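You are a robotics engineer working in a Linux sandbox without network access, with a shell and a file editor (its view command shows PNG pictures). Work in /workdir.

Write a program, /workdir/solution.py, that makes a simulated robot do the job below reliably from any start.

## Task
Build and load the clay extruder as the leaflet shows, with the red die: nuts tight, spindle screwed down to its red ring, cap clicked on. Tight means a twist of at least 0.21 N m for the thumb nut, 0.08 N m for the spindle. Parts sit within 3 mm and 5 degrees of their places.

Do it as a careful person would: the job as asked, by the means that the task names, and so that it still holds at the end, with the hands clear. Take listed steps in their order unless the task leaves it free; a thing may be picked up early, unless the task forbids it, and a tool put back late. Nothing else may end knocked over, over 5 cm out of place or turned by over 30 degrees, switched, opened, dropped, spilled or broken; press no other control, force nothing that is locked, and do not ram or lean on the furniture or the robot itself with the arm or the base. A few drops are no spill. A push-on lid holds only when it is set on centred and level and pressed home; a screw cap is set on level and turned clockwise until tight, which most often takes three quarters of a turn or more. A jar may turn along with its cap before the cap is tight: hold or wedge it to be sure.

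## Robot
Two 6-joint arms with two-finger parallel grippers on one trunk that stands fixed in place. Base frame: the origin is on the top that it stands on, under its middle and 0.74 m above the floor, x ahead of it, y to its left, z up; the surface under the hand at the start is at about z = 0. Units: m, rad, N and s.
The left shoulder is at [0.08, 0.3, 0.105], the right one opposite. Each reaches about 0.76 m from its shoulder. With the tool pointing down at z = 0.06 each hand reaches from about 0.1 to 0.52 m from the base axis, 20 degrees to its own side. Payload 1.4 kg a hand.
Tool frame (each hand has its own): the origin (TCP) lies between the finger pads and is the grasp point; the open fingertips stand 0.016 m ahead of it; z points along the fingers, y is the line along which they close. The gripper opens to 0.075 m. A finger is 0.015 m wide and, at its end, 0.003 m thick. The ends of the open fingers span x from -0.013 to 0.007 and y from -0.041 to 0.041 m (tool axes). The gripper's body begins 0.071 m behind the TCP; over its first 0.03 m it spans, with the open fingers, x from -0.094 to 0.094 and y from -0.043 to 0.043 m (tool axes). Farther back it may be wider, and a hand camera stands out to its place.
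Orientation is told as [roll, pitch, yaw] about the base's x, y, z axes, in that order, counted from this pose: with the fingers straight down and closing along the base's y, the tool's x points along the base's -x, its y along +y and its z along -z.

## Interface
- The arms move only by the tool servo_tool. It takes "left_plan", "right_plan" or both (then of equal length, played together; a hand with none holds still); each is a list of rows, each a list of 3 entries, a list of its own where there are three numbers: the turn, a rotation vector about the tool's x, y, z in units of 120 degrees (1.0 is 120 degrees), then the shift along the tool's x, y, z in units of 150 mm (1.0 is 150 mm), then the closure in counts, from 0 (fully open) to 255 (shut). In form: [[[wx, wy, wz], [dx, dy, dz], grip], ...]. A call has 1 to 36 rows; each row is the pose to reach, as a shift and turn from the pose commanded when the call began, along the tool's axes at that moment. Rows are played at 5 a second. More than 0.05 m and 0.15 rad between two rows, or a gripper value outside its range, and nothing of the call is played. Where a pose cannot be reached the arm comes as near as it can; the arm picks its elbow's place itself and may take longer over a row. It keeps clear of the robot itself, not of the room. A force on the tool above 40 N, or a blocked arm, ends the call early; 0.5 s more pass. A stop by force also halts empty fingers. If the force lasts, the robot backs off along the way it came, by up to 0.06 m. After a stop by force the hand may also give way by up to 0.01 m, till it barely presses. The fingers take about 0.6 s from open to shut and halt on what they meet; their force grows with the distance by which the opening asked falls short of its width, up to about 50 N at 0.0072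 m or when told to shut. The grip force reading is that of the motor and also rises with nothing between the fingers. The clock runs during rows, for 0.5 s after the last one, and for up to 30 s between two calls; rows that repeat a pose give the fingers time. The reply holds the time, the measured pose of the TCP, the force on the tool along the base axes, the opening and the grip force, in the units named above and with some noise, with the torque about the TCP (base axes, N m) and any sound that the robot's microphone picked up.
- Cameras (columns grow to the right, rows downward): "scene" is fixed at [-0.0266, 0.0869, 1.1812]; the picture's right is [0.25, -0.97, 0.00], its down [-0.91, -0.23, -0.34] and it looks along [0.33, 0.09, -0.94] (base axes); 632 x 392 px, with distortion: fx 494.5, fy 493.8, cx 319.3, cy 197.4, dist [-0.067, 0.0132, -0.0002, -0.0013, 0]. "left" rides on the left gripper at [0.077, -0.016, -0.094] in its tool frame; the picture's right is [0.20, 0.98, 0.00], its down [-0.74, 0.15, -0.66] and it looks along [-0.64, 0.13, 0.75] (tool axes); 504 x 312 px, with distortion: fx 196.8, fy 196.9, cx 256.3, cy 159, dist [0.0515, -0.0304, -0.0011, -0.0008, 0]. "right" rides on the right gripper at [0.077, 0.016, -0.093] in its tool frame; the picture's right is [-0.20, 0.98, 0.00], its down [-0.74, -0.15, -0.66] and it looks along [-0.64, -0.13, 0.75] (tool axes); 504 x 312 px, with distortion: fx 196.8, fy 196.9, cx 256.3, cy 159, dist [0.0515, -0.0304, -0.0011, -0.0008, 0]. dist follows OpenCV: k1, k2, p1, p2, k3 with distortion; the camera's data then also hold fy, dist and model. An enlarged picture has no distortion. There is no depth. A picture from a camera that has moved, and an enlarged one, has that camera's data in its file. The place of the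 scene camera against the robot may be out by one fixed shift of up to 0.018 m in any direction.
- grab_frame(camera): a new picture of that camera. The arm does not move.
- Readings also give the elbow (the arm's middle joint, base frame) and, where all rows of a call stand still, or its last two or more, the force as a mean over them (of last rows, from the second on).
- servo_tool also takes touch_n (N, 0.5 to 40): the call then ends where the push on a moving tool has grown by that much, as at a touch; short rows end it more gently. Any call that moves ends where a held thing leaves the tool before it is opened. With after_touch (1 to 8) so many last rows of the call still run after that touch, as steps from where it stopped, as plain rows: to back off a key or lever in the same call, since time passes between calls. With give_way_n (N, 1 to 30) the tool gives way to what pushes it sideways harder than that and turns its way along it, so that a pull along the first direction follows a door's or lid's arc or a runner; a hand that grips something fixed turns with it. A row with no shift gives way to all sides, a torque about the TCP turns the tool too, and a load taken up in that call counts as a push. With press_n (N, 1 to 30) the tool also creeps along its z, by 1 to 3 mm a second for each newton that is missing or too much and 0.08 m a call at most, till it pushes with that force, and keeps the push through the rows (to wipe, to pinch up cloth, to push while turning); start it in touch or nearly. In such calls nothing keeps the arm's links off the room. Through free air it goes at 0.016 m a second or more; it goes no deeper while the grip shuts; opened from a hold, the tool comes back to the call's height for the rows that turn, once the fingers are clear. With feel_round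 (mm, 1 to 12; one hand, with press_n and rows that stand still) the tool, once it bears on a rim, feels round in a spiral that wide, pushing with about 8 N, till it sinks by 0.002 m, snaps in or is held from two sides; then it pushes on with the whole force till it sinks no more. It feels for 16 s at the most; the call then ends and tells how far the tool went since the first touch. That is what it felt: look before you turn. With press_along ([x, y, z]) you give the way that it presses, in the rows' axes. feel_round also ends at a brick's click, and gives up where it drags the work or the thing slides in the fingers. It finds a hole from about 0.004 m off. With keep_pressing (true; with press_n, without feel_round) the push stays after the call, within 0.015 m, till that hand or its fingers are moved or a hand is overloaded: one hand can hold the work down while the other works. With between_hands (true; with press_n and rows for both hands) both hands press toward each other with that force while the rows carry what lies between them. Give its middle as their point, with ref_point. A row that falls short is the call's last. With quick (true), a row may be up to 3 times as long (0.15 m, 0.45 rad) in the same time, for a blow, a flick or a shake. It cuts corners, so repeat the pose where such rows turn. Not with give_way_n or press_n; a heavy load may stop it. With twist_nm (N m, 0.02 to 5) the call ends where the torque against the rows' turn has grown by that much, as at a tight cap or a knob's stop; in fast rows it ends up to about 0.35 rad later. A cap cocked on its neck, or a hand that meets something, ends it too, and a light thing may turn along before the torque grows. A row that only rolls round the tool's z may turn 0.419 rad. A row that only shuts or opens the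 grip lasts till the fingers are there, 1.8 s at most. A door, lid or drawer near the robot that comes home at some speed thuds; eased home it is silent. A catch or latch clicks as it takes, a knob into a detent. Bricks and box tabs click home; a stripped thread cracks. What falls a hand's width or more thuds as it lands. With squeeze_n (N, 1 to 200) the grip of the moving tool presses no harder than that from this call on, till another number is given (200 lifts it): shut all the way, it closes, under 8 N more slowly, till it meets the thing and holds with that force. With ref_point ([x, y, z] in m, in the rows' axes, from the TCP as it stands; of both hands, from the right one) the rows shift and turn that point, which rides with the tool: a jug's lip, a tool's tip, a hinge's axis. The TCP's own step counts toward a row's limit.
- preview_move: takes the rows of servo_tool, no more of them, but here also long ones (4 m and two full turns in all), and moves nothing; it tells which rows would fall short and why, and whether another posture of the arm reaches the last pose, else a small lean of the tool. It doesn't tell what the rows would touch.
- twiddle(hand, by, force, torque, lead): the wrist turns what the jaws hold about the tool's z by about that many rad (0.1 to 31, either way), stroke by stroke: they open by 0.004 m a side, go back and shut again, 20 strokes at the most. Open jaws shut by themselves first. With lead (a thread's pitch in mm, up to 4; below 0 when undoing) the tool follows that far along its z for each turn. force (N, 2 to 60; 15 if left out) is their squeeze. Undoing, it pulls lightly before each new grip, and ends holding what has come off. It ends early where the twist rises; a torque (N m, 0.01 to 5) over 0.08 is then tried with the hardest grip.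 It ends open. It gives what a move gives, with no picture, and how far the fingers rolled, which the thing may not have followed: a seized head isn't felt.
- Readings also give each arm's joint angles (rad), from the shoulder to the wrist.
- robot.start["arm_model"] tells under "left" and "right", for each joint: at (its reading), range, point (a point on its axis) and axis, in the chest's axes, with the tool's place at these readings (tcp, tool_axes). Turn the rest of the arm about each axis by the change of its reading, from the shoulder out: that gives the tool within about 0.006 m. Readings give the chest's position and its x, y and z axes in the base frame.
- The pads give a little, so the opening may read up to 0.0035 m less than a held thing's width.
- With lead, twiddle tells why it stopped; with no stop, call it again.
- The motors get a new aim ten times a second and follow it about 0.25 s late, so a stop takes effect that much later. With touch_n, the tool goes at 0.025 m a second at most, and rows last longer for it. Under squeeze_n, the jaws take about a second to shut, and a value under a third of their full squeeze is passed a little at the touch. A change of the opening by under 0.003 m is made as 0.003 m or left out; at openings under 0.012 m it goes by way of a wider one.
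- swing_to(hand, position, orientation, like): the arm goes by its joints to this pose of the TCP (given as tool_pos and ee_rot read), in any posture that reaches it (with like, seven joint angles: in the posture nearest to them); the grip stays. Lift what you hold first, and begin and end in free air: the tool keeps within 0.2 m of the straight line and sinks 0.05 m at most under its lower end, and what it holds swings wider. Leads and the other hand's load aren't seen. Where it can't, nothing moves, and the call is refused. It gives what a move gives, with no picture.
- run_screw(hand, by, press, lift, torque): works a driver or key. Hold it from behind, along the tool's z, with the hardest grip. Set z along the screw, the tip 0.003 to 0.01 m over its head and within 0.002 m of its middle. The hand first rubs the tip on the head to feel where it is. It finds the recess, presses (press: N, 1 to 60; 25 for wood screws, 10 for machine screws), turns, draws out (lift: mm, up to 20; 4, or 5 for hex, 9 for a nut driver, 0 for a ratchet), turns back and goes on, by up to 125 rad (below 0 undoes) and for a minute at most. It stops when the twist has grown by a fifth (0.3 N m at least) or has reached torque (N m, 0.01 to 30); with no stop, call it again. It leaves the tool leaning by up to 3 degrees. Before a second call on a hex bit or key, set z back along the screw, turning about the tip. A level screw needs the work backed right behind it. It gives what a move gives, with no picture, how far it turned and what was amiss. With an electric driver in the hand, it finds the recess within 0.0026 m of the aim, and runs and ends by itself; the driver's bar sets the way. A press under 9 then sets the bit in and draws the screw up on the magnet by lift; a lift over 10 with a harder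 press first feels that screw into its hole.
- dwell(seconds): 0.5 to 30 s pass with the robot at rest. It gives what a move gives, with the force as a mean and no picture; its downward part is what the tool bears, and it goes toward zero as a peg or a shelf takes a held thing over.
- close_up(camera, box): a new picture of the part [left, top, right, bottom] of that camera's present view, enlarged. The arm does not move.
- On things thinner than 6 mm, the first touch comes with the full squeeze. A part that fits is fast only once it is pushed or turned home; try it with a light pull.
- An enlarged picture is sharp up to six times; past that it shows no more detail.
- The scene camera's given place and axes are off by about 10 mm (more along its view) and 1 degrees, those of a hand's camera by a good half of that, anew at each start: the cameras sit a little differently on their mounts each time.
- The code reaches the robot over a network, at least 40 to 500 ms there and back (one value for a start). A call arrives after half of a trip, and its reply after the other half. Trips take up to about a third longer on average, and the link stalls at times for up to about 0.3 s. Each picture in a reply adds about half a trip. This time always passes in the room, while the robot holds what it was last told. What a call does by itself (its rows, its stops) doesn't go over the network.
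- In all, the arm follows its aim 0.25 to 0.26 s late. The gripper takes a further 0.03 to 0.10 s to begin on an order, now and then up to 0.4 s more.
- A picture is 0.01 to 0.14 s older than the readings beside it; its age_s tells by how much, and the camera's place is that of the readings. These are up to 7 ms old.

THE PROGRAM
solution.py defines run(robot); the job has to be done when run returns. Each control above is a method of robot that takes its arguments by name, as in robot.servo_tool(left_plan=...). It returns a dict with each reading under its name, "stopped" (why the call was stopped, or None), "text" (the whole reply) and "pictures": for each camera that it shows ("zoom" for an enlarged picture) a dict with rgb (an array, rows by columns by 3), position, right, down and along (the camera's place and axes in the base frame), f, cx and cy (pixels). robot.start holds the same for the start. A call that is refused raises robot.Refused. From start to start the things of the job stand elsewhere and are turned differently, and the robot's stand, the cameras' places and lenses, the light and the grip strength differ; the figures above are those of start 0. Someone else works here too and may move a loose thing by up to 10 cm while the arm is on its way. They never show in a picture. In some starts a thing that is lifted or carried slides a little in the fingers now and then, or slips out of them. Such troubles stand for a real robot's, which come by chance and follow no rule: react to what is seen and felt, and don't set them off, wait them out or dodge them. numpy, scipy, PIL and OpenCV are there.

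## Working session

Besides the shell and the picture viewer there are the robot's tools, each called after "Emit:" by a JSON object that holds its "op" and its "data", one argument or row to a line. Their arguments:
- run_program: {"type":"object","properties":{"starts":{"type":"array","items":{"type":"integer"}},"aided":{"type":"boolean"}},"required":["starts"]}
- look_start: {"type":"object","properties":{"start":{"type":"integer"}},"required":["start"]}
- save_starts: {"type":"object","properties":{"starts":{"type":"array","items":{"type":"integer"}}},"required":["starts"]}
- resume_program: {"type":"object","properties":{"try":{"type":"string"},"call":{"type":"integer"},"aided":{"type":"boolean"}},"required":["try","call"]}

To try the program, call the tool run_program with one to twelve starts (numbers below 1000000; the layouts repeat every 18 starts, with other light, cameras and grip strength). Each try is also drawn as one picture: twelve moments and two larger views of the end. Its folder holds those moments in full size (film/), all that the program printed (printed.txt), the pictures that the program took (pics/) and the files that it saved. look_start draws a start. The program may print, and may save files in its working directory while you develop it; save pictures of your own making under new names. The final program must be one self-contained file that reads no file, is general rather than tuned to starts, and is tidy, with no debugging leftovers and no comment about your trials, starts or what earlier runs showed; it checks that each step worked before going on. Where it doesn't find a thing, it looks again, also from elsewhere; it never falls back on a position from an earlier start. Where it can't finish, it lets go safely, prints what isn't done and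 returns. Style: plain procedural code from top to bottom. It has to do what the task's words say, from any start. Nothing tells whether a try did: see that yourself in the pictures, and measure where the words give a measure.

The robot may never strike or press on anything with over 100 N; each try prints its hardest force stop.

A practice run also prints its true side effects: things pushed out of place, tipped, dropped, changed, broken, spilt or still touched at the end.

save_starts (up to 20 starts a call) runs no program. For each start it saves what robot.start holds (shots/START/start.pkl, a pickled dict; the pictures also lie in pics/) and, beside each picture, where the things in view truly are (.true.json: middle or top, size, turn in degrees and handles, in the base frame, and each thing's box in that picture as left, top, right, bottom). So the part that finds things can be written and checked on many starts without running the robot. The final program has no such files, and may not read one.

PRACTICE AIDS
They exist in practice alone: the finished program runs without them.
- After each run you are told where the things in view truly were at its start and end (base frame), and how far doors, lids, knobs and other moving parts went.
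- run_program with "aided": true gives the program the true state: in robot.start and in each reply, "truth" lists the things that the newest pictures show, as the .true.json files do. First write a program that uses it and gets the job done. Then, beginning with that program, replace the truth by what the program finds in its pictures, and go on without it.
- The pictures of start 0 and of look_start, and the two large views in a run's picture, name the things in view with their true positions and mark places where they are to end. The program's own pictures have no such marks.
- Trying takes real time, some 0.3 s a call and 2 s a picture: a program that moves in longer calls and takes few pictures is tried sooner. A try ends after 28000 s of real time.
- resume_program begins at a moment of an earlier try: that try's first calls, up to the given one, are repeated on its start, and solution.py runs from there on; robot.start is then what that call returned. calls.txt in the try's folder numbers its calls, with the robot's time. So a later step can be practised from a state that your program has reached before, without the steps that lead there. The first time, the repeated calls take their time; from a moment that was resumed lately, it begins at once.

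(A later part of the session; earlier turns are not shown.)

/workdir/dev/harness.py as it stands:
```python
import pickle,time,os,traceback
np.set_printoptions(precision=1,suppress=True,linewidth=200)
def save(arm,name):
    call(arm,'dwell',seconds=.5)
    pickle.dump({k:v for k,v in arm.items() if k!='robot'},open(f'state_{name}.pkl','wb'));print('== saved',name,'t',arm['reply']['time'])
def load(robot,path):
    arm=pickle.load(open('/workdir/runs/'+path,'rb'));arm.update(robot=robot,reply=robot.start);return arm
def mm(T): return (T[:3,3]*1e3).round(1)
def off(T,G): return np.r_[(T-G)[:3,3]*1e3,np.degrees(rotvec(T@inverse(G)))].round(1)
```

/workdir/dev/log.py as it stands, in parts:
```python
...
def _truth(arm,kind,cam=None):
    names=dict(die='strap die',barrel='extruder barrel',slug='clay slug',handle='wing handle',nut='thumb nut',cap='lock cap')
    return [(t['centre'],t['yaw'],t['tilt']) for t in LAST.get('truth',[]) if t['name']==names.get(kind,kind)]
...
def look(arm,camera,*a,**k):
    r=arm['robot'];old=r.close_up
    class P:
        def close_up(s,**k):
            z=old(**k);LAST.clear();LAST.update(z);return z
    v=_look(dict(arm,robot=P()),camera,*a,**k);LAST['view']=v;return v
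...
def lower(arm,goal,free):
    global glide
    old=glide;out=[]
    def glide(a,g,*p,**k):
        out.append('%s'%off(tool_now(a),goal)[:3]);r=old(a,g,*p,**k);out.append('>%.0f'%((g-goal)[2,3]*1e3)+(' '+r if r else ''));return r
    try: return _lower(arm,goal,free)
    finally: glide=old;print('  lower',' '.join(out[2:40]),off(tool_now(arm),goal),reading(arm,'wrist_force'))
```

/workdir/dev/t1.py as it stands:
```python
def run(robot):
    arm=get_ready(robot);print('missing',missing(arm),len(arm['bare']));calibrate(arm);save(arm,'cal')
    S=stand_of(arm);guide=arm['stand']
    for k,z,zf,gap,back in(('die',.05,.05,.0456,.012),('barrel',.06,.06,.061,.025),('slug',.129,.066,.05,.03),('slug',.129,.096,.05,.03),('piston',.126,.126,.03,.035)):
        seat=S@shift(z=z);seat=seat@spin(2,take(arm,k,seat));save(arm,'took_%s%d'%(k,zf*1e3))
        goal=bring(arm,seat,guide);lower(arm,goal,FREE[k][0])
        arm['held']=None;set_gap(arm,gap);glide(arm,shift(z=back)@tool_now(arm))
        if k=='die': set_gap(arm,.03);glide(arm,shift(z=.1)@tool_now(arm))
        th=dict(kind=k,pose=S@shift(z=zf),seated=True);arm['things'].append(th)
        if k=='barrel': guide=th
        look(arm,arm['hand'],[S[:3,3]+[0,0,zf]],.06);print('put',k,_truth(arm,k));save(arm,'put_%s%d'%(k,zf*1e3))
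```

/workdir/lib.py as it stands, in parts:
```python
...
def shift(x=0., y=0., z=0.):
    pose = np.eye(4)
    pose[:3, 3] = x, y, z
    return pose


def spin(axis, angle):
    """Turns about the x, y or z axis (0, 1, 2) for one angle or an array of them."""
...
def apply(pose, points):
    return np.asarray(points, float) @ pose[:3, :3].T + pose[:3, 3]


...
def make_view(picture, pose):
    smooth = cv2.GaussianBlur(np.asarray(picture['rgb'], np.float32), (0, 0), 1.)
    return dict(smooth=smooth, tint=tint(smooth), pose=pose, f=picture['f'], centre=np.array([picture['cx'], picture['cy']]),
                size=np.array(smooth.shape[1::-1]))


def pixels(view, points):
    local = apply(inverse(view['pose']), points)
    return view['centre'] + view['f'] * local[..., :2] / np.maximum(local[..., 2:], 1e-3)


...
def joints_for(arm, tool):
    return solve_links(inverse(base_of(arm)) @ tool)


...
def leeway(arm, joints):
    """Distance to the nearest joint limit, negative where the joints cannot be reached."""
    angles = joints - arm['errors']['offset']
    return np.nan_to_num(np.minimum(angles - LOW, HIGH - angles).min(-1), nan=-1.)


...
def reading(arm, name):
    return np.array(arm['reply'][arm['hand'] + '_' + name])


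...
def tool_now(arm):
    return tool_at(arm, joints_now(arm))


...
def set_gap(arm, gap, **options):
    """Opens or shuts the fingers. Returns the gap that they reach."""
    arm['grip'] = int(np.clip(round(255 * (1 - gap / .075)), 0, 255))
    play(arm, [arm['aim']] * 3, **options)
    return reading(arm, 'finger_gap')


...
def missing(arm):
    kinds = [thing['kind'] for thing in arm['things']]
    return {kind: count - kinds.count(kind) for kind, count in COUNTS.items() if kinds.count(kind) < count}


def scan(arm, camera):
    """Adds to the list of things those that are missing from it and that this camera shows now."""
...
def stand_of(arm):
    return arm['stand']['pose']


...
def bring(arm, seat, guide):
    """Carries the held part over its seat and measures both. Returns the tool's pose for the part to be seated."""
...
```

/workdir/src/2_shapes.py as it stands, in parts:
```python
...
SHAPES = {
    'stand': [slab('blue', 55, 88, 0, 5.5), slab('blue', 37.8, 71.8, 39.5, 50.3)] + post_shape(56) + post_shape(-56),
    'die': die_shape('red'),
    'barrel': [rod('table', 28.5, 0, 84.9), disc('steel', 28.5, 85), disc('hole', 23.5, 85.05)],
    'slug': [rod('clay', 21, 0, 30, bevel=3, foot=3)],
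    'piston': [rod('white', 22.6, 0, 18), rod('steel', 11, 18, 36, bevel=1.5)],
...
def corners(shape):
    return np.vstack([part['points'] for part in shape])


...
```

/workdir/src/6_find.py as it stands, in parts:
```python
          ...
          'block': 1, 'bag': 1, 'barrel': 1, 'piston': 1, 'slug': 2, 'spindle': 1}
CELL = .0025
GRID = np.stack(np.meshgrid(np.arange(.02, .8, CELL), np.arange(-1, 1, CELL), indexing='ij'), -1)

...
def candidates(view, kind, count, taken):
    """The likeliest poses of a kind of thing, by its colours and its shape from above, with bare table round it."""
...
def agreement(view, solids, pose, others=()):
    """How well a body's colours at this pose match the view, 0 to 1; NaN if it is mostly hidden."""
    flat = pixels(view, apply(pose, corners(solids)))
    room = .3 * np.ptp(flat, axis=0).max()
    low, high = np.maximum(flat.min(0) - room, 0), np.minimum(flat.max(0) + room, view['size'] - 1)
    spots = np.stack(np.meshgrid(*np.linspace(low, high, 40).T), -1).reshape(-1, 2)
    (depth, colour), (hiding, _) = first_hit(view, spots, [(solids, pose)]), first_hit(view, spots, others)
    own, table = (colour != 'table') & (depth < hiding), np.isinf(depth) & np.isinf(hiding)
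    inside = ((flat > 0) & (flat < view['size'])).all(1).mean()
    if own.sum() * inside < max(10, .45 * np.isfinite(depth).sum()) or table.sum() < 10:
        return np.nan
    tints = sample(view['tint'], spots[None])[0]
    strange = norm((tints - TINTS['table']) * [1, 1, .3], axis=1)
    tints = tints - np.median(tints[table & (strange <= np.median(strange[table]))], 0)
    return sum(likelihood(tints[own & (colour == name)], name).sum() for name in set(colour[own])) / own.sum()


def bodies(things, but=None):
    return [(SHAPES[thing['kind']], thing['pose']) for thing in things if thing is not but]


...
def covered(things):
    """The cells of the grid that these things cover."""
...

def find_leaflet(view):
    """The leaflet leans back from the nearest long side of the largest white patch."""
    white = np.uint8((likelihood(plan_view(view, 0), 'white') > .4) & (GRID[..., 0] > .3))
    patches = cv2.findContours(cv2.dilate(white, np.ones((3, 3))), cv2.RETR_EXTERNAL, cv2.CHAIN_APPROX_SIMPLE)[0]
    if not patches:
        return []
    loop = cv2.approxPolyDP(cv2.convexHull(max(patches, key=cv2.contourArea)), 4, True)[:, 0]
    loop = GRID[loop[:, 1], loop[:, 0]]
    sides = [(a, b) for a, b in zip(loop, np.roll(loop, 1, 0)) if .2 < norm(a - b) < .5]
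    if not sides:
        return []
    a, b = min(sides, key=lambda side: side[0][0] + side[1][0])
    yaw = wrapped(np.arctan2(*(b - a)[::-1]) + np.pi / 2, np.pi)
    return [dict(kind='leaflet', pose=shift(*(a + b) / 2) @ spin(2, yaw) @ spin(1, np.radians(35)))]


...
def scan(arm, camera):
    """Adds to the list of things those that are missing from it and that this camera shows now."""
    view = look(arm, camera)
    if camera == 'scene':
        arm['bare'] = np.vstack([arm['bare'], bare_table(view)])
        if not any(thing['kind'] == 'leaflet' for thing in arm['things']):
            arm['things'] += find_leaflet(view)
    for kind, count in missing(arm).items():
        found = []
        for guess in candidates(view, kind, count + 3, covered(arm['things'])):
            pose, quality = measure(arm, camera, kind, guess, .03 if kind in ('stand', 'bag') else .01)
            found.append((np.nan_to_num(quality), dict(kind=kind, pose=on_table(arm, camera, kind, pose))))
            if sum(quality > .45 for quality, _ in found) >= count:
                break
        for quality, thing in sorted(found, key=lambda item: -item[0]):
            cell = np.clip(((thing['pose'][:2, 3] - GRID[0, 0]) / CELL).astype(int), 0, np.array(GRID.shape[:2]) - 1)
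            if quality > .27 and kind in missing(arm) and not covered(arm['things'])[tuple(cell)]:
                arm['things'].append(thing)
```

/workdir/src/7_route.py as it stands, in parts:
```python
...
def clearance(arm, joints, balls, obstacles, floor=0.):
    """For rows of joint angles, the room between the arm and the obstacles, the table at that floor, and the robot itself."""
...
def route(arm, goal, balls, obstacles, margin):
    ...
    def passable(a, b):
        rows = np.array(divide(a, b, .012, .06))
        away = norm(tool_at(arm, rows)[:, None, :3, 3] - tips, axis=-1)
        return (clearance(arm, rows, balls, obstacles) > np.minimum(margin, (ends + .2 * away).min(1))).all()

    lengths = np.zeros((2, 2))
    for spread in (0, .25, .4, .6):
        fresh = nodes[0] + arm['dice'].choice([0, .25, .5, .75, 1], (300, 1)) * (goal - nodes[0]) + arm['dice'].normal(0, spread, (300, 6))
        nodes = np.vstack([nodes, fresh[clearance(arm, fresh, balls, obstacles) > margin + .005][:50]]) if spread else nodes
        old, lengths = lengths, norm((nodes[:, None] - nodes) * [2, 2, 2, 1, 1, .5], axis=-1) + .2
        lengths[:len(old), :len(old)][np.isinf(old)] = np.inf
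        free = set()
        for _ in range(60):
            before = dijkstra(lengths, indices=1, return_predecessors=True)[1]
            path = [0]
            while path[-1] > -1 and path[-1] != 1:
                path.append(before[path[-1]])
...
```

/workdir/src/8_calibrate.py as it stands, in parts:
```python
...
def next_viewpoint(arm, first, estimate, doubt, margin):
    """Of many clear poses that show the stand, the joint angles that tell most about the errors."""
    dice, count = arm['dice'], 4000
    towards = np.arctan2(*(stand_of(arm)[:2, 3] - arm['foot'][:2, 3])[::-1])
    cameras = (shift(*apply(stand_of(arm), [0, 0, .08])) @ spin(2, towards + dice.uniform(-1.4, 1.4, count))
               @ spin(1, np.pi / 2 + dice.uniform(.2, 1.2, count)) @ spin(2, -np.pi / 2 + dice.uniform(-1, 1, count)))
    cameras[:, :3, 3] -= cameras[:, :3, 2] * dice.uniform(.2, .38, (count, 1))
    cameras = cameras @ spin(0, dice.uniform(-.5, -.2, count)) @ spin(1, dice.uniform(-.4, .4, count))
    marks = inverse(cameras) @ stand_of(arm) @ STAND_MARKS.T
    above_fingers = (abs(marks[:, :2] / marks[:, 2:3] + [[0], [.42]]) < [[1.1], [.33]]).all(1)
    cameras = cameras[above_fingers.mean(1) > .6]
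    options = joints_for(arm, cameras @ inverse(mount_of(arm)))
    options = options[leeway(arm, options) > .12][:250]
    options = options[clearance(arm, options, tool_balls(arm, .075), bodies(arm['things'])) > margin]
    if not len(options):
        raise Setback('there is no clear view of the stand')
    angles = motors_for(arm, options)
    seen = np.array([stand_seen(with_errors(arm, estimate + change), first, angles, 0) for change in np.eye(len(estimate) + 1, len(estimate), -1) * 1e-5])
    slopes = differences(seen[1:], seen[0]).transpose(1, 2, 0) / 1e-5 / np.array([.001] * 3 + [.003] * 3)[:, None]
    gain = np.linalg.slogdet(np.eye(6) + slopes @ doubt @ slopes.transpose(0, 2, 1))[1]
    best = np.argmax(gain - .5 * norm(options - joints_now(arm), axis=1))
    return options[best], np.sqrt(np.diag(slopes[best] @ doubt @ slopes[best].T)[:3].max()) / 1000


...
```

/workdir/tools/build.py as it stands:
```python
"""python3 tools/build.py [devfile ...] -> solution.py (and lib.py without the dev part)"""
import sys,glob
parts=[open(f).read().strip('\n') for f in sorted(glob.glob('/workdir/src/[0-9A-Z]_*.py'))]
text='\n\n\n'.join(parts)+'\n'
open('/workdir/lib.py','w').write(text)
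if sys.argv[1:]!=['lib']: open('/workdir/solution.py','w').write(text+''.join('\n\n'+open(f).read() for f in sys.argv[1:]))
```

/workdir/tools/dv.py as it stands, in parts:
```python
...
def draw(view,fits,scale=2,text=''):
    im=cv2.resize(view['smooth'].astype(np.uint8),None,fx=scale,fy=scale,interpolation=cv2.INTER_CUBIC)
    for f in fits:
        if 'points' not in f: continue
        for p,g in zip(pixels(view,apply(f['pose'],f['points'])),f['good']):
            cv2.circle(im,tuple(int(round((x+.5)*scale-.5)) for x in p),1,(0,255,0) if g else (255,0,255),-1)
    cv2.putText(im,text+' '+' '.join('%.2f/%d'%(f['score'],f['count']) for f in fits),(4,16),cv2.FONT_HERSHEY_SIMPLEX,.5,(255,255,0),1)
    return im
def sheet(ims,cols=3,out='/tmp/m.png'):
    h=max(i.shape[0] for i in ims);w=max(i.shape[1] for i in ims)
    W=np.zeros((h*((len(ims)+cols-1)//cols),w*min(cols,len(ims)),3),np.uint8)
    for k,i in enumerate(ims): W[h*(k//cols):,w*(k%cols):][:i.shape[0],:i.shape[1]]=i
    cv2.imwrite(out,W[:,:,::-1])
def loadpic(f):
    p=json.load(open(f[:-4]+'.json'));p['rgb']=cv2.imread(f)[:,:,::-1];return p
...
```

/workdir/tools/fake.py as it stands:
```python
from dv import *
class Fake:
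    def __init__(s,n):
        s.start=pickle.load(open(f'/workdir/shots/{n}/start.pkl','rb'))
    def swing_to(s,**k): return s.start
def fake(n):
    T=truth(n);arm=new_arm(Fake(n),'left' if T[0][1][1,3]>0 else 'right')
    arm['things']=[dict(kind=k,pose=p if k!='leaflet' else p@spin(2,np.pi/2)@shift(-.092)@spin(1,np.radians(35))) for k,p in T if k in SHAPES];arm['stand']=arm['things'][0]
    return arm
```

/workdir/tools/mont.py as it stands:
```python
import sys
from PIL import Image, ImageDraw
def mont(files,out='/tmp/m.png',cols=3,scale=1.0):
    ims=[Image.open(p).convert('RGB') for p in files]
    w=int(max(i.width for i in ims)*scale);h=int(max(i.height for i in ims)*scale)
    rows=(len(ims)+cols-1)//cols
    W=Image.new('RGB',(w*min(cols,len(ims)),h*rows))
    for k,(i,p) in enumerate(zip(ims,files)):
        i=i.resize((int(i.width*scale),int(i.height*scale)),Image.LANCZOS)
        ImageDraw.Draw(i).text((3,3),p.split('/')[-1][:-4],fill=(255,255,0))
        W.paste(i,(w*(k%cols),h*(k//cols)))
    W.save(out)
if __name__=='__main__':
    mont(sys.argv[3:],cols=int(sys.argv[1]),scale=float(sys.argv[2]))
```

View /tmp/m.png

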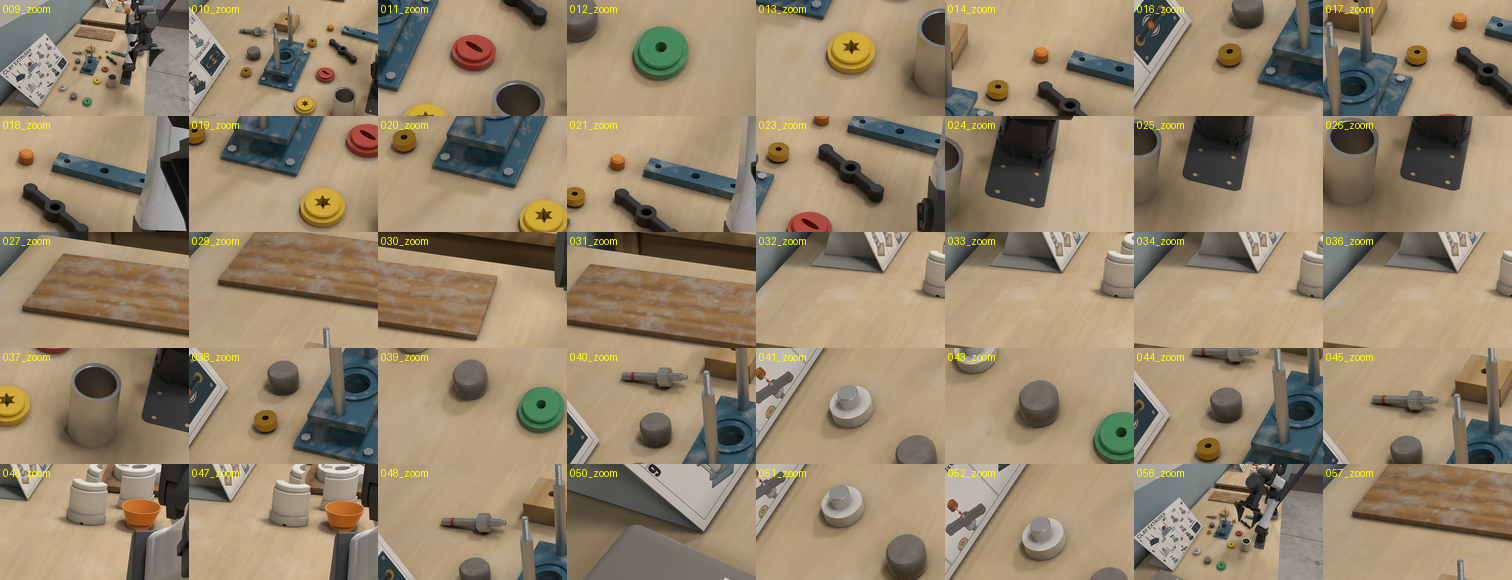

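```bash
cd /workdir && cat > /tmp/r.py <<'E'
import sys;sys.path.insert(0,'/workdir/tools')
from fake import *
import lib
arm=fake(7);files=sorted(glob.glob('/workdir/runs/021_start7/pics/*zoom.png'));it=iter(files)
class R:
    def close_up(s,**k):
        f=next(it);R.f=f;return dict(pictures=dict(zoom=loadpic(f)))
arm['robot']=R();arm['things']=[]
oa=lib.agreement;of=lib.fit;L={}
def ag(*a,**k):
    r=oa(*a,**k);print(R.f[-12:-9],'fit %.2f/%d'%(L['f']['score'],L['f']['count']),'agree %.2f'%r,L['f']['pose'][:3,3]*1e3,end=' ');return r
def ft(*a,**k):
    L['f']=of(*a,**k);return L['f']
om=lib.measure
def ms(arm,c,kind,*a,**k):
    r=om(arm,c,kind,*a,**k);print(kind,'%.2f'%r[1]);return r
lib.agreement=ag;lib.fit=ft;lib.measure=ms
lib.scan(arm,'scene');print(missing(arm))
for t in arm['things']: print(t['kind'],t['pose'][:2,3]*1e3,end='; ')
E
python3 /tmp/r.py
```

```text
010 fit 0.93/226 agree 0.62 [382.7  282.93   7.67] stand 0.57
011 fit 0.90/94 agree 0.71 [252.94 284.68  12.48] die 0.64
012 fit 0.90/130 agree 0.64 [285.33 595.09   8.24] green die 0.58
013 fit 1.00/119 agree 0.70 [276.18 414.8    9.63] yellow die 0.70
014 fit 1.00/45 agree 0.57 [299.95  43.19   0.03] cap 0.57
016 fit 0.98/61 agree 0.79 [485.09 347.36   6.87] nut 0.78
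017 fit 0.96/53 agree 0.77 [333.72 155.06  10.76] nut 0.74
018 fit 0.77/158 agree 0.53 [197.44  61.06  13.63] crosshead 0.41
019 fit 0.38/45 agree 0.45 [341.63 355.39  12.75] crosshead 0.17
020 fit 0.05/8 agree 0.33 [400.53 368.22   8.86] crosshead 0.01
021 fit 0.56/112 agree 0.41 [228.03  57.25  12.91] crosshead 0.23
023 fit 0.90/148 agree 0.45 [230.35 157.01   5.33] handle 0.40
024 fit 0.18/31 agree 0.57 [ 56.51 319.95   6.42] handle 0.10
025 fit 0.16/29 agree 0.52 [ 60.85 362.67   0.36] handle 0.08
026 fit 0.13/27 agree 0.54 [102.22 370.01  10.3 ] handle 0.07
027 fit 0.25/36 agree 0.56 [ 608.11 -200.91   -4.99] block 0.14
029 fit 0.17/26 agree 0.29 [ 586.42 -117.17   -3.81] block 0.05
030 fit 0.32/46 agree 0.43 [ 334.19 -273.7    -1.05] block 0.14
031 fit 0.22/31 agree 0.56 [ 553.2  -266.76   -7.86] block 0.13
032 fit 0.02/4 agree 0.15 [ 597.16 -887.74  -10.72] bag 0.00
033 fit 0.05/14 agree 0.15 [ 572.63 -886.32  -10.1 ] bag 0.00
034 fit 0.03/7 agree 0.15 [ 581.97 -870.54   -6.53] bag 0.00
036 fit 0.01/2 agree 0.16 [ 609.88 -873.31   -5.69] bag 0.00
037 fit 0.90/194 agree nan [171.22 413.59   9.35] barrel nan
038 fit 0.13/26 agree nan [458.64 337.19  -2.12] barrel nan
039 fit 0.12/29 agree 0.29 [349.2  639.51  20.88] barrel 0.04
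040 fit 0.12/21 agree nan [496.88 241.92   2.42] barrel nan
041 fit 0.95/104 agree 0.71 [487.26 542.26  -1.72] piston 0.67
043 fit 0.55/64 agree 0.63 [383.69 586.48   1.8 ] slug 0.34
044 fit 0.49/45 agree 0.54 [499.32 259.82  -0.05] slug 0.27
045 fit 0.09/8 agree 0.33 [524.84 163.21   1.26] slug 0.01
046 fit 0.39/20 agree 0.62 [ 348.2  -927.9    15.82] slug 0.20
047 fit 0.16/8 agree 0.32 [ 388.69 -924.76   -1.77] slug 0.02
048 fit 0.48/67 agree 0.57 [600.5  151.91   1.43] spindle 0.28
050 fit 0.24/50 agree 0.71 [526.52 744.69   1.49] spindle 0.17
051 fit 0.03/3 agree 0.31 [429.28 595.2    2.59] spindle 0.00
052 fit 0.09/6 agree 0.30 [534.53 489.03   3.19] spindle 0.01
{'block': 1, 'bag': 1, 'barrel': 1, 'slug': 1}
leaflet [565.   503.75]; stand [385.61 275.62]; die [255.56 272.73]; green die [287.4 590.6]; yellow die [278.49 407.25]; cap [299.96  43.15]; nut [488.61 341.39]; nut [337.12 142.95]; crosshead [199.3   43.96]; handle [231.3  151.06]; piston [486.38 543.3 ]; slug [384.37 585.48]; spindle [598.18 156.29]; 
```

```bash
cd /workdir && cat >> /tmp/r.py <<'E'

ims=[]
for n,kind,P in (('043','slug',shift(.3837,.5865,.002)),('044','slug',shift(.499,.26,0)),('048','spindle',[t for t in arm['things'] if t['kind']=='spindle'][0]['pose']),('018','crosshead',[t for t in arm['things'] if t['kind']=='crosshead'][0]['pose'])):
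    v=make_view(loadpic(f'/workdir/runs/021_start7/pics/{n}_zoom.png'),arm['scene']);sp=[.012,.012,.015,.01,.01,.15]
    f=of(v,SHAPES[kind],P,sp,search=.01);f=of(v,SHAPES[kind],f['pose'],sp,search=.003)
    im=draw(v,[f],3);c=(pixels(v,apply(f['pose'],corners(SHAPES[kind]).mean(0)))*3).astype(int);ims.append(im[max(c[1]-250,0):c[1]+250,max(c[0]-380,0):c[0]+380])
sheet(ims,2)
E
python3 /tmp/r.py >/dev/null
```

```text
(no output)
```

View /tmp/m.png

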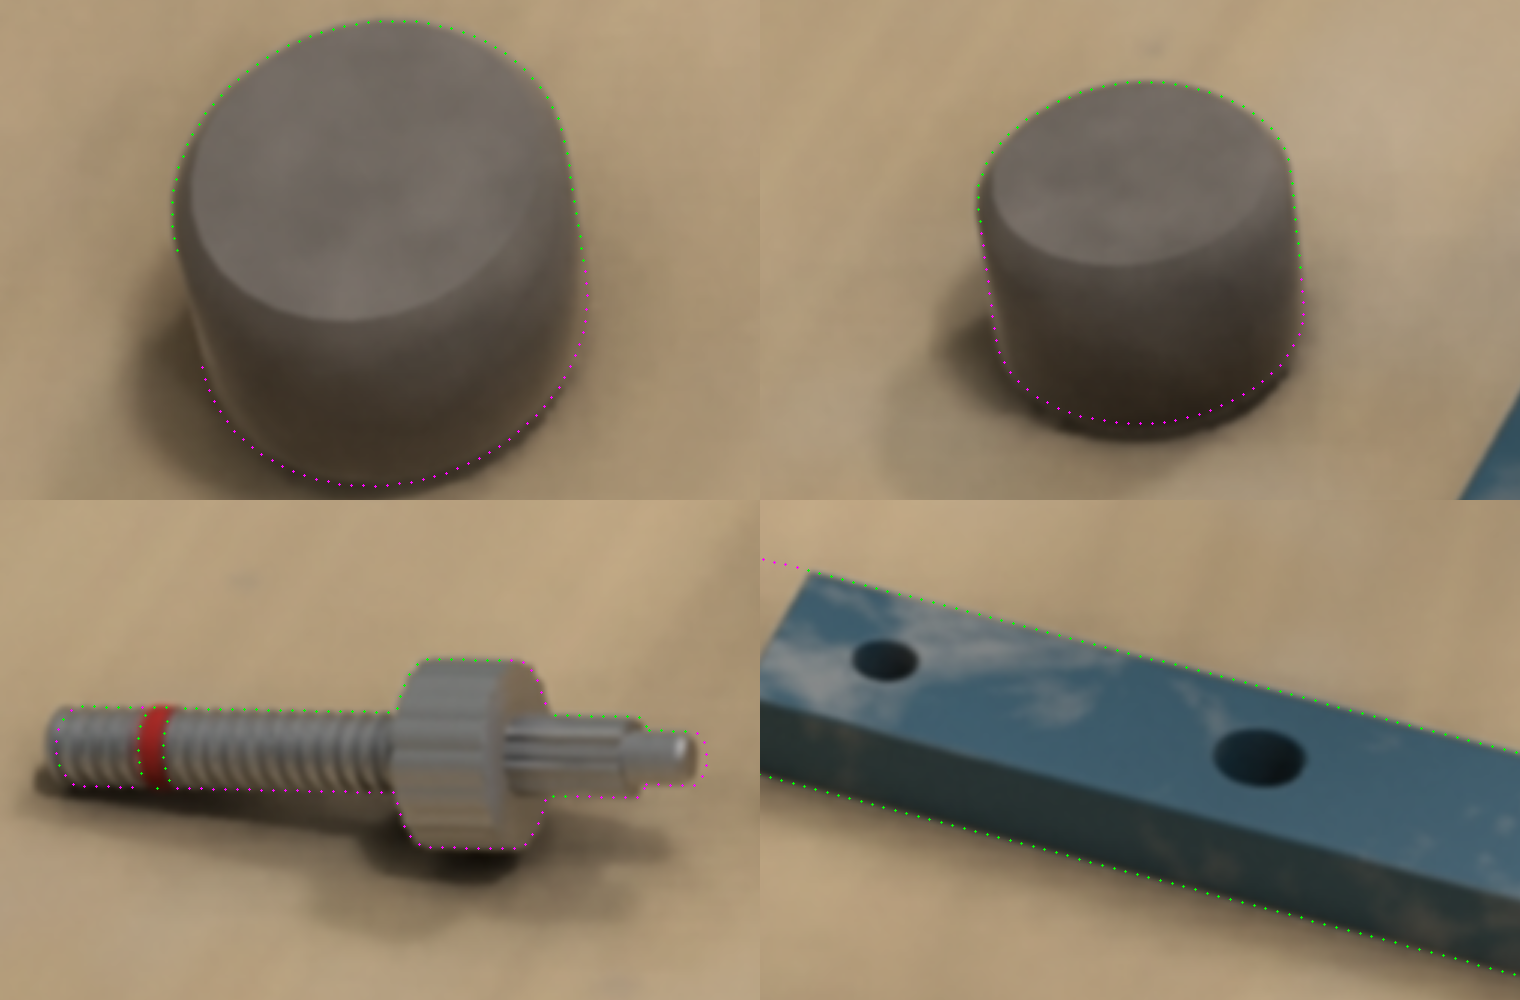

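```bash
cd /workdir && python3 - <<'E'
import re
def sub(f,a,b):
    s=open(f).read();assert s.count(a)==1,(f,a,s.count(a));open(f,'w').write(s.replace(a,b))
sub('src/6_find.py',"if own.sum() * inside < max(10, .45 * np.isfinite(depth).sum()) or table.sum() < 10:","if (depth < hiding).sum() * inside < .45 * np.isfinite(depth).sum() or min(own.sum(), table.sum()) < 10:")
sub('src/6_find.py',"""        found = []
        for guess in candidates(view, kind, count + 3, covered(arm['things'])):""","""        found = []
        for guess in candidates(view, kind, count + 3, covered(arm['things']) | out_of_reach(arm)):""")
sub('src/6_find.py',"""def find_leaflet(view):""","""def out_of_reach(arm):
    \"\"\"The cells of the grid that are too far from the shoulder on the stand's side to matter.\"\"\"
    sides = [np.sign(thing['pose'][1, 3]) for thing in arm['things'] if thing['kind'] == 'stand'] or [-1, 1]
    return np.min([norm(GRID - [.06, .3 * side], axis=-1) for side in sides], 0) > .66


def find_leaflet(view):""")
sub('src/6_find.py',"if quality > .27 and kind","if quality > SEEN and kind")
sub('src/6_find.py',"CELL = .0025\n","SEEN = .22  # the least quality of a measurement that counts\nCELL = .0025\n")
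s=open('src/A_handle.py').read().replace('.27','SEEN');open('src/A_handle.py','w').write(s)
sub('src/7_route.py',"fresh[clearance(arm, fresh, balls, obstacles) > margin + .005]","fresh[clearance(arm, fresh, balls, obstacles, floor=.06) > margin + .005]")
sub('src/8_calibrate.py',"bodies(arm['things'])) > margin]","bodies(arm['things']), floor=.06) > margin]")
E
cat > /tmp/sub.py <<'E'
def sub(f,a,b):
    f='/workdir/'+f;s=open(f).read();assert s.count(a)==1,(f,a,s.count(a));open(f,'w').write(s.replace(a,b))
E
cp /tmp/sub.py tools/sub.py
cat >> dev/harness.py <<'E'
ARMS=[]
_new_arm=new_arm
def new_arm(*a):
    ARMS.append(_new_arm(*a));return ARMS[-1]
_load=load
def load(*a):
    ARMS.append(_load(*a));return ARMS[-1]
def guarded(f):
    def run(robot):
        try: f(robot)
        except Exception:
            print(''.join(traceback.format_exc().splitlines(True)[-9:]))
            for arm in ARMS:
                if 'stand' in arm: pickle.dump({k:v for k,v in arm.items() if k!='robot'},open('state_crash.pkl','wb'))
    return run
E
echo "run=guarded(run)" >> dev/t1.py; python3 tools/build.py dev/harness.py dev/log.py dev/t1.py
```

```text
(no output)
```

Emit:
{"op": "run_program", "data": {
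  "starts": [7],
  "aided": true
}}

```text
start 7: the program ran to its end; ended at 555 s after 333 calls; force stops 0; side effects: none; picture: runs/022_start7/film.png
truly, at the start (base frame, m): strap die middle [0.232, 0.298, 0.008], turned -24.0 degrees; extruder barrel middle [0.149, 0.429, 0.043], turned 46.0 degrees; clay slug middle [0.473, 0.282, 0.015], turned -59.0 degrees; clay slug middle [0.362, 0.603, 0.015], turned -4.0 degrees; piston middle [0.463, 0.561, 0.018], turned 74.0 degrees; crosshead middle [0.158, 0.078, 0.007], turned -6.0 degrees; wing handle middle [0.207, 0.179, 0.009], turned -36.0 degrees; thumb nut middle [0.464, 0.361, 0.008], turned 102.0 degrees; thumb nut middle [0.311, 0.169, 0.008], turned 78.0 degrees; spindle middle [0.524, 0.174, 0.013], turned 5.0 degrees; lock cap middle [0.274, 0.073, 0.009], turned 115.0 degrees; long ware board middle [0.48, -0.2, 0.006], turned -88.0 degrees; star die middle [0.255, 0.43, 0.008], turned -70.0 degrees; spindle block middle [0.425, 0.1, 0.017], turned -90.0 degrees; leaflet middle [0.636, 0.525, 0.133], turned -89.0 degrees; coil die middle [0.265, 0.61, 0.008], turned -70.0 degrees
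truly, at the end (base frame, m): strap die middle [0.152, 0.307, 0.008], turned 38.0 degrees; extruder barrel middle [0.36, 0.3, 0.095], turned -41.0 degrees; clay slug middle [0.359, 0.3, 0.096], turned -89.0 degrees; clay slug middle [0.36, 0.3, 0.065], turned -61.0 degrees; piston middle [0.361, 0.299, 0.131], turned 44.0 degrees; crosshead middle [0.158, 0.078, 0.007], turned -6.0 degrees; wing handle middle [0.207, 0.179, 0.009], turned -36.0 degrees; thumb nut middle [0.464, 0.361, 0.008], turned 102.0 degrees; thumb nut middle [0.311, 0.169, 0.008], turned 78.0 degrees; spindle middle [0.524, 0.174, 0.013], turned 5.0 degrees; lock cap middle [0.274, 0.073, 0.009], turned 115.0 degrees; star die middle [0.255, 0.43, 0.008], turned -70.0 degrees; spindle block middle [0.425, 0.1, 0.017], turned -90.0 degrees; leaflet middle [0.636, 0.525, 0.133], turned -89.0 degrees; coil die middle [0.265, 0.61, 0.008], turned -70.0 degrees
el True lean 28 [136.3 428.2   0. ] gap 56.4
== saved took_barrel60 t 282.9
  held 288 barrel gap 56.0 fit 0.67/163 [-0.4 -0.3 15.8] lean 27.9 side 0.3 [([0.351, 0.3, 0.123], -40.0, 3)]
  held 290 barrel gap 56.0 fit 0.72/174 [-0.3 -0.3 15.6] lean 27.9 side 0.2 [([0.353, 0.3, 0.109], -41.0, 2)]
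  guide stand [ 0.3  0.7 -0.4] 0.76/144
  lower [-3.2 -0.8  5.7] >4 [-4.8 -0.8 -1.1] >-2 [-3.9 -0.7 -5.2  0.   1.5 -0.1] [ 0.4  0.4 -1. ]
put barrel [([0.36, 0.3, 0.097], -41.0, 6)]
== saved put_barrel60 t 314.2
  held 358 slug gap 40.8 fit 0.59/90 [-0.9  0.  20.2] lean 8.3 side -0.2 [([0.473, 0.282, 0.015], -59.0, 0)]
  grasp 321 slug True lean 12 [346.7 601.2   0. ] gap 40.8
== saved took_slug66 t 360.7
  held 366 slug gap 40.8 fit 0.27/37 [-0.9  0.  20.2] lean 8.3 side -0.2 [([0.473, 0.282, 0.015], -59.0, 0)]
  held 369 slug gap 40.8 fit 0.19/27 [-0.9  0.  20.2] lean 8.3 side -0.2 [([0.473, 0.282, 0.015], -59.0, 0)]
  guide barrel [0. 0. 0.] 0.48/90
  lower [ 0.7 -0.5 17.1] >12 [ 0.3 -0.3  9.4] >5 [ 1.6 -0.2  2.8] >-2 [ 1.4 -0.5 -5.6 -0.   0.3 -0. ] [ 0.9  0.5 -0.8]
put slug [([0.473, 0.282, 0.015], -59.0, 0), ([0.36, 0.3, 0.065], -62.0, 17)]
== saved put_slug66 t 394.7
  held 447 slug gap 41.2 fit 0.51/81 [-0.9  0.4 18.3] lean 12.2 side 0.0 [([0.471, 0.281, 0.032], -59.0, 1)]
  grasp 401 slug True lean 12 [458.9 283.1   0. ] gap 41.2
== saved took_slug96 t 449.6
  held 455 slug gap 41.2 fit 0.37/56 [-0.9  0.4 18.3] lean 12.2 side 0.0 [([0.359, 0.301, 0.178], -88.0, 1)]
  held 457 slug gap 41.2 fit 0.38/56 [-0.9  0.4 18.3] lean 12.2 side 0.0 [([0.358, 0.301, 0.165], -88.0, 2)]
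  guide barrel [0. 0. 0.] 0.32/68
  lower [ 0.4 -0.2 16.7] >12 [ 0.2 -0.   9.2] >5 [0.7 0.1 2.4] >-2 [ 0.2  0.3 -4.3  0.1  0.6  0. ] [2.8 0.  1. ]
put slug [([0.36, 0.299, 0.096], -89.0, 14), ([0.36, 0.3, 0.065], -61.0, 14)]
== saved put_slug96 t 483.0
  held 520 piston gap 20.8 fit 0.95/143 [-1.5  0.  19.3] lean 13.2 side 0.1 [([0.463, 0.559, 0.044], 74.0, 0)]
  grasp 489 piston True lean 12 [447.4 560.7   0. ] gap 20.8
== saved took_piston126 t 522.2
  held 527 piston gap 20.8 fit 0.70/96 [-1.5 -0.1 19. ] lean 13.9 side -0.0 [([0.359, 0.3, 0.177], 43.0, 0)]
  held 529 piston gap 20.8 fit 0.71/92 [-1.6 -0.  19.2] lean 14.0 side 0.0 [([0.359, 0.299, 0.168], 44.0, 0)]
  guide barrel [0. 0. 0.] 0.36/72
  lower [ 0.6 -0.9 19.3] >14 [ 0.8 -0.5 10.9] >6 [ 0.3 -0.6  3.4] >-2 [-0.  -0.5 -4.7 -0.1  0.6 -0.1] [1.3 0.4 0. ]
put piston [([0.361, 0.299, 0.131], 44.0, 7)]
== saved put_piston126 t 555.1
```

```bash
cd /workdir && head -c 2500 runs/022_start7/printed.txt; ls runs/022_start7; python3 tools/mont.py 5 0.6 runs/022_start7/fit_*.png
```

```text
missing {'block': 1, 'bag': 1} 1230
== saved cal t 153.3
  not seen die FORGOTTEN
  grasp 162 die False lean 12 [217.7 298.6   0. ] gap 60.8
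  held 213 die gap 44.0 fit 0.97/173 [ 0.8 -0.  16. ] lean 16.7 side 0.0 [([0.2, 0.338, 0.031], -22.0, 0)]
  grasp 191 die True lean 16 [187.9 339.1   0. ] gap 44.0
== saved took_die50 t 215.8
  held 220 die gap 44.0 fit 0.91/170 [ 0.8 -0.  15.9] lean 16.8 side -0.2 [([0.362, 0.301, 0.166], -88.0, 1)]
  held 224 die gap 44.0 fit 0.95/178 [ 1.  -0.1 15.7] lean 16.9 side 0.3 [([0.358, 0.3, 0.071], -89.0, 1)]
  guide stand [-0.2 -0.2 -0.7] 0.81/189
  lower [-0.9  0.1  6.7] >-2 [-0.7  0.1  1.6 -0.   0.   0.1] [-1.   0.4  3.4]
put die [([0.356, 0.3, 0.166], -89.0, 0)]
== saved put_die50 t 251.2
  held 280 barrel gap 56.4 fit 0.75/123 [-1.4 -0.  15.1] lean 27.8 side 0.3 [([0.147, 0.426, 0.063], 46.0, 2)]
  grasp 257 barrel True lean 28 [136.3 428.2   0. ] gap 56.4
== saved took_barrel60 t 282.9
  held 288 barrel gap 56.0 fit 0.67/163 [-0.4 -0.3 15.8] lean 27.9 side 0.3 [([0.351, 0.3, 0.123], -40.0, 3)]
  held 290 barrel gap 56.0 fit 0.72/174 [-0.3 -0.3 15.6] lean 27.9 side 0.2 [([0.353, 0.3, 0.109], -41.0, 2)]
  guide stand [ 0.3  0.7 -0.4] 0.76/144
  lower [-3.2 -0.8  5.7] >4 [-4.8 -0.8 -1.1] >-2 [-3.9 -0.7 -5.2  0.   1.5 -0.1] [ 0.4  0.4 -1. ]
put barrel [([0.36, 0.3, 0.097], -41.0, 6)]
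== saved put_barrel60 t 314.2
  held 358 slug gap 40.8 fit 0.59/90 [-0.9  0.  20.2] lean 8.3 side -0.2 [([0.473, 0.282, 0.015], -59.0, 0)]
  grasp 321 slug True lean 12 [346.7 601.2   0. ] gap 40.8
== saved took_slug66 t 360.7
  held 366 slug gap 40.8 fit 0.27/37 [-0.9  0.  20.2] lean 8.3 side -0.2 [([0.473, 0.282, 0.015], -59.0, 0)]
  held 369 slug gap 40.8 fit 0.19/27 [-0.9  0.  20.2] lean 8.3 side -0.2 [([0.473, 0.282, 0.015], -59.0, 0)]
  guide barrel [0. 0. 0.] 0.48/90
  lower [ 0.7 -0.5 17.1] >12 [ 0.3 -0.3  9.4] >5 [ 1.6 -0.2  2.8] >-2 [ 1.4 -0.5 -5.6 -0.   0.3 -0. ] [ 0.9  0.5 -0.8]
put slug [([0.473, 0.282, 0.015], -59.0, 0), ([0.36, 0.3, 0.065], -62.0, 17)]
== saved put_slug66 t 394.7
  held 447 slug gap 41.2 fit 0.51/81 [-0.9  0.4 18.3] lean 12.2 side 0.0 [([0.471, 0.281, 0.032], -59.0, 1)]
  grasp 401 slug True lean 12 [458.9 283.1   0. ] gap 41.2
== saved took_slug96 t 449.6
  held 455 slug gap 41.2 fit 0.37/56 [-0.9  0.4 18.3] lean 12.2 side 0.0 [([0.359, 0.301, 0.178], -88.0, 1)]
  held 457 slug gap 41.2 fit 0.38/56 [-0.9  0.4 18.3] lean 12.2 side 0.0 [([0.358, 0.301, 0.165], -88.0, 2)]
  guide barrel [0. 0. 0.] 0.32/68
  localls.txt
film
film.png
fit_000_die.png
fit_001_die.png
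fit_002_die.png
fit_003_guide.png
fit_004_barrel.png
fit_005_barrel.png
fit_006_barrel.png
fit_007_guide.png
fit_008_slug.png
fit_009_slug.png
fit_010_slug.png
fit_011_guide.png
fit_012_slug.png
fit_013_slug.png
fit_014_slug.png
fit_015_guide.png
fit_016_piston.png
fit_017_piston.png
fit_018_piston.png
fit_019_guide.png
pics
printed.txt
solution.py
state_cal.pkl
state_put_barrel60.pkl
state_put_die50.pkl
state_put_piston126.pkl
state_put_slug66.pkl
state_put_slug96.pkl
state_took_barrel60.pkl
state_took_die50.pkl
state_took_piston126.pkl
state_took_slug66.pkl
state_took_slug96.pkl
```

View /tmp/m.png

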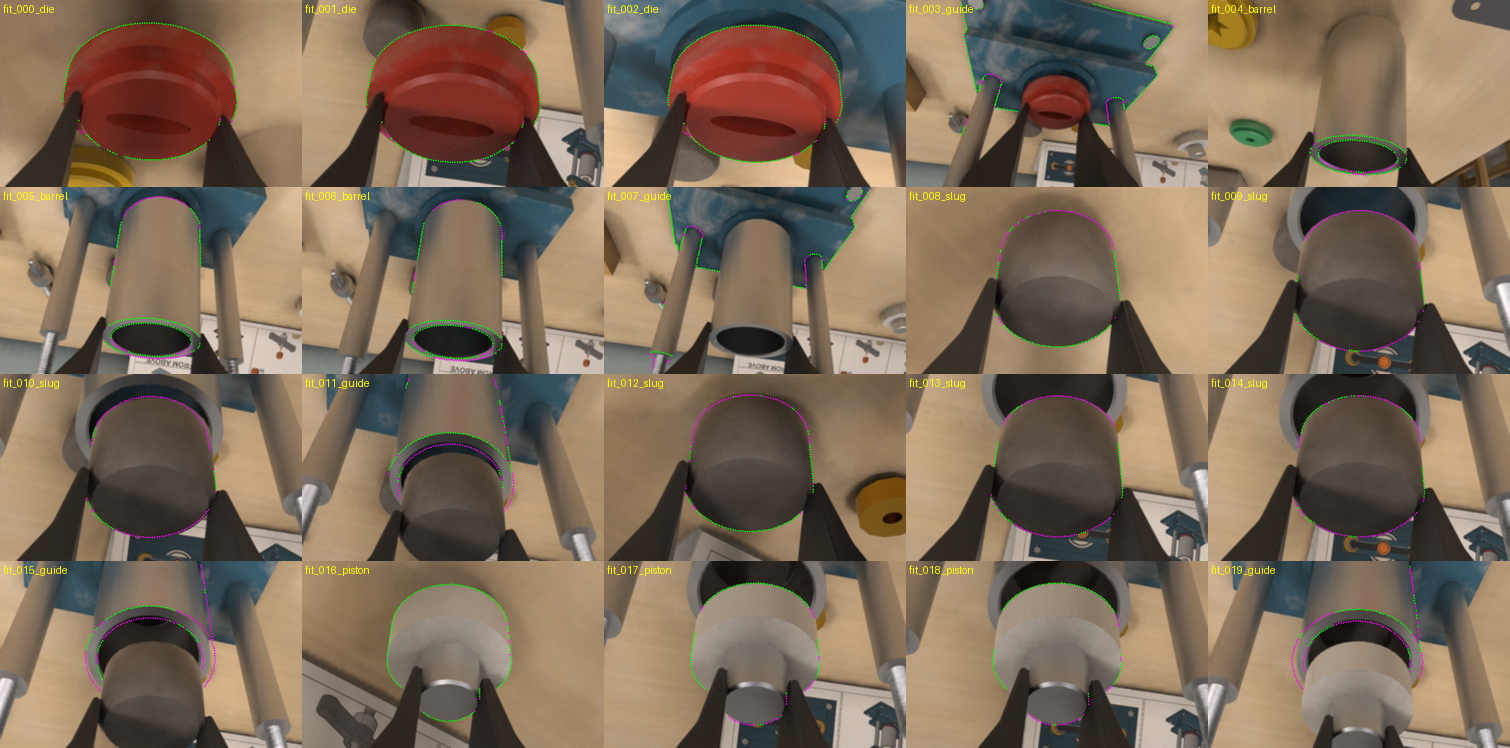

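```bash
cd /workdir && grep -n dwell runs/022_start7/calls.txt | tail -11; cat > dev/t2.py <<'E'
def run(robot):
    arm=load(robot,'022_start7/state_took_die50.pkl');S=stand_of(arm)
    seat=S@shift(z=.05)
    k=max((0,np.pi),key=lambda y:leeway(arm,joints_for(arm,seat@spin(2,y)@inverse(arm['held']['pose']))))
    goal=bring(arm,seat@spin(2,k),arm['stand']);lower(arm,goal,.007);save(arm,'down')
    for g in (.0456,.0465,.047,.048,.049,.05,.052,.056,.05,.048,.047,.046):
        set_gap(arm,g);look(arm,'left',[S[:3,3]+[0,0,.06]],.06)
        print(g,reading(arm,'finger_gap')*1e3,reading(arm,'grip_force'),off(tool_now(arm),goal),_truth(arm,'die'))
run=guarded(run)
E
python3 tools/build.py dev/harness.py dev/log.py dev/t2.py
```

```text
87:87 153.3 s dwell
131:131 215.8 s dwell
151:151 251.2 s dwell
171:171 282.9 s dwell
190:190 314.2 s dwell
218:218 360.7 s dwell
238:238 394.7 s dwell
271:271 449.6 s dwell
291:291 483.0 s dwell
313:313 522.2 s dwell
333:333 555.1 s dwell
```

Emit:
{"op": "resume_program", "data": {
  "try": "022_start7",
  "call": 131,
  "aided": true
}}

```text
start 7: the program ran to its end; ended at 277 s after 33 calls; force stops 0; side effects: none; picture: runs/023_start7/film.png
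truly, at the start (base frame, m): strap die middle [0.232, 0.298, 0.008], turned -24.0 degrees; extruder barrel middle [0.149, 0.429, 0.043], turned 46.0 degrees; clay slug middle [0.473, 0.282, 0.015], turned -59.0 degrees; clay slug middle [0.362, 0.603, 0.015], turned -4.0 degrees; piston middle [0.463, 0.561, 0.018], turned 74.0 degrees; crosshead middle [0.158, 0.078, 0.007], turned -6.0 degrees; wing handle middle [0.207, 0.179, 0.009], turned -36.0 degrees; thumb nut middle [0.464, 0.361, 0.008], turned 102.0 degrees; thumb nut middle [0.311, 0.169, 0.008], turned 78.0 degrees; spindle middle [0.524, 0.174, 0.013], turned 5.0 degrees; lock cap middle [0.274, 0.073, 0.009], turned 115.0 degrees; long ware board middle [0.48, -0.2, 0.006], turned -88.0 degrees; star die middle [0.255, 0.43, 0.008], turned -70.0 degrees; spindle block middle [0.425, 0.1, 0.017], turned -90.0 degrees; leaflet middle [0.636, 0.525, 0.133], turned -89.0 degrees; coil die middle [0.265, 0.61, 0.008], turned -70.0 degrees
truly, at the end (base frame, m): strap die middle [0.359, 0.3, 0.06], turned -89.0 degrees; extruder barrel middle [0.149, 0.429, 0.043], turned 46.0 degrees; clay slug middle [0.473, 0.282, 0.015], turned -59.0 degrees; clay slug middle [0.362, 0.603, 0.015], turned -4.0 degrees; piston middle [0.463, 0.561, 0.018], turned 74.0 degrees; crosshead middle [0.158, 0.078, 0.007], turned -6.0 degrees; wing handle middle [0.207, 0.179, 0.009], turned -36.0 degrees; thumb nut middle [0.464, 0.361, 0.008], turned 102.0 degrees; thumb nut middle [0.311, 0.169, 0.008], turned 78.0 degrees; spindle middle [0.524, 0.174, 0.013], turned 5.0 degrees; lock cap middle [0.274, 0.073, 0.009], turned 115.0 degrees; star die middle [0.255, 0.43, 0.008], turned -70.0 degrees; spindle block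 middle [0.425, 0.1, 0.017], turned -90.0 degrees; coil die middle [0.265, 0.61, 0.008], turned -70.0 degrees; leaflet middle [0.636, 0.525, 0.133], turned -89.0 degrees
  held 220 die gap 44.0 fit 0.93/174 [ 0.8 -0.  16. ] lean 16.8 side -0.1 [([0.363, 0.301, 0.166], -88.0, 1)]
  held 224 die gap 44.0 fit 0.96/178 [ 1.  -0.1 15.7] lean 16.9 side 0.2 [([0.359, 0.299, 0.07], -89.0, 1)]
  guide stand [-0.2 -0.2 -0.7] 0.81/187
  lower [ 0.1 -0.4  7.7] >-2 [-1.   0.1  1.7 -0.2  0.   0.2] [ 0.4 -0.1  3.6]
== saved down t 232.4
0.0456 44.0 48.2 [-1.   0.3  1.7 -0.2  0.   0.3] [([0.359, 0.3, 0.06], -89.0, 0)]
0.0465 46.0 0.1 [-1.   0.   1.7 -0.2  0.   0.2] [([0.359, 0.3, 0.06], -89.0, 0)]
0.047 46.0 0.1 [-1.   0.   1.7 -0.2  0.   0.2] [([0.359, 0.3, 0.06], -89.0, 0)]
0.048 46.0 0.2 [-1.   0.1  1.7 -0.2 -0.1  0.3] [([0.359, 0.3, 0.06], -89.0, 0)]
0.049 46.0 0.1 [-1.  -0.1  1.7 -0.2 -0.1  0.2] [([0.359, 0.3, 0.06], -89.0, 0)]
0.05 46.0 0.1 [-1.   0.2  1.7 -0.2 -0.1  0.3] [([0.359, 0.3, 0.06], -89.0, 0)]
0.052 46.0 0.1 [-1.   0.2  1.7 -0.2 -0.1  0.2] [([0.359, 0.3, 0.06], -89.0, 0)]
0.056 46.0 0.1 [-1.   0.   1.7 -0.2 -0.1  0.2] [([0.359, 0.3, 0.06], -89.0, 0)]
0.05 46.0 0.1 [-1.   0.2  1.7 -0.2 -0.1  0.3] [([0.359, 0.3, 0.06], -89.0, 0)]
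0.048 46.0 0.1 [-0.9  0.   1.7 -0.2 -0.1  0.2] [([0.359, 0.3, 0.06], -89.0, 0)]
0.047 46.0 0.1 [-1.   0.2  1.7 -0.2 -0.1  0.2] [([0.359, 0.3, 0.06], -89.0, 0)]
0.046 46.0 0.1 [-1.   0.2  1.7 -0.2 -0.1  0.2] [([0.359, 0.3, 0.06], -89.0, 0)]
```

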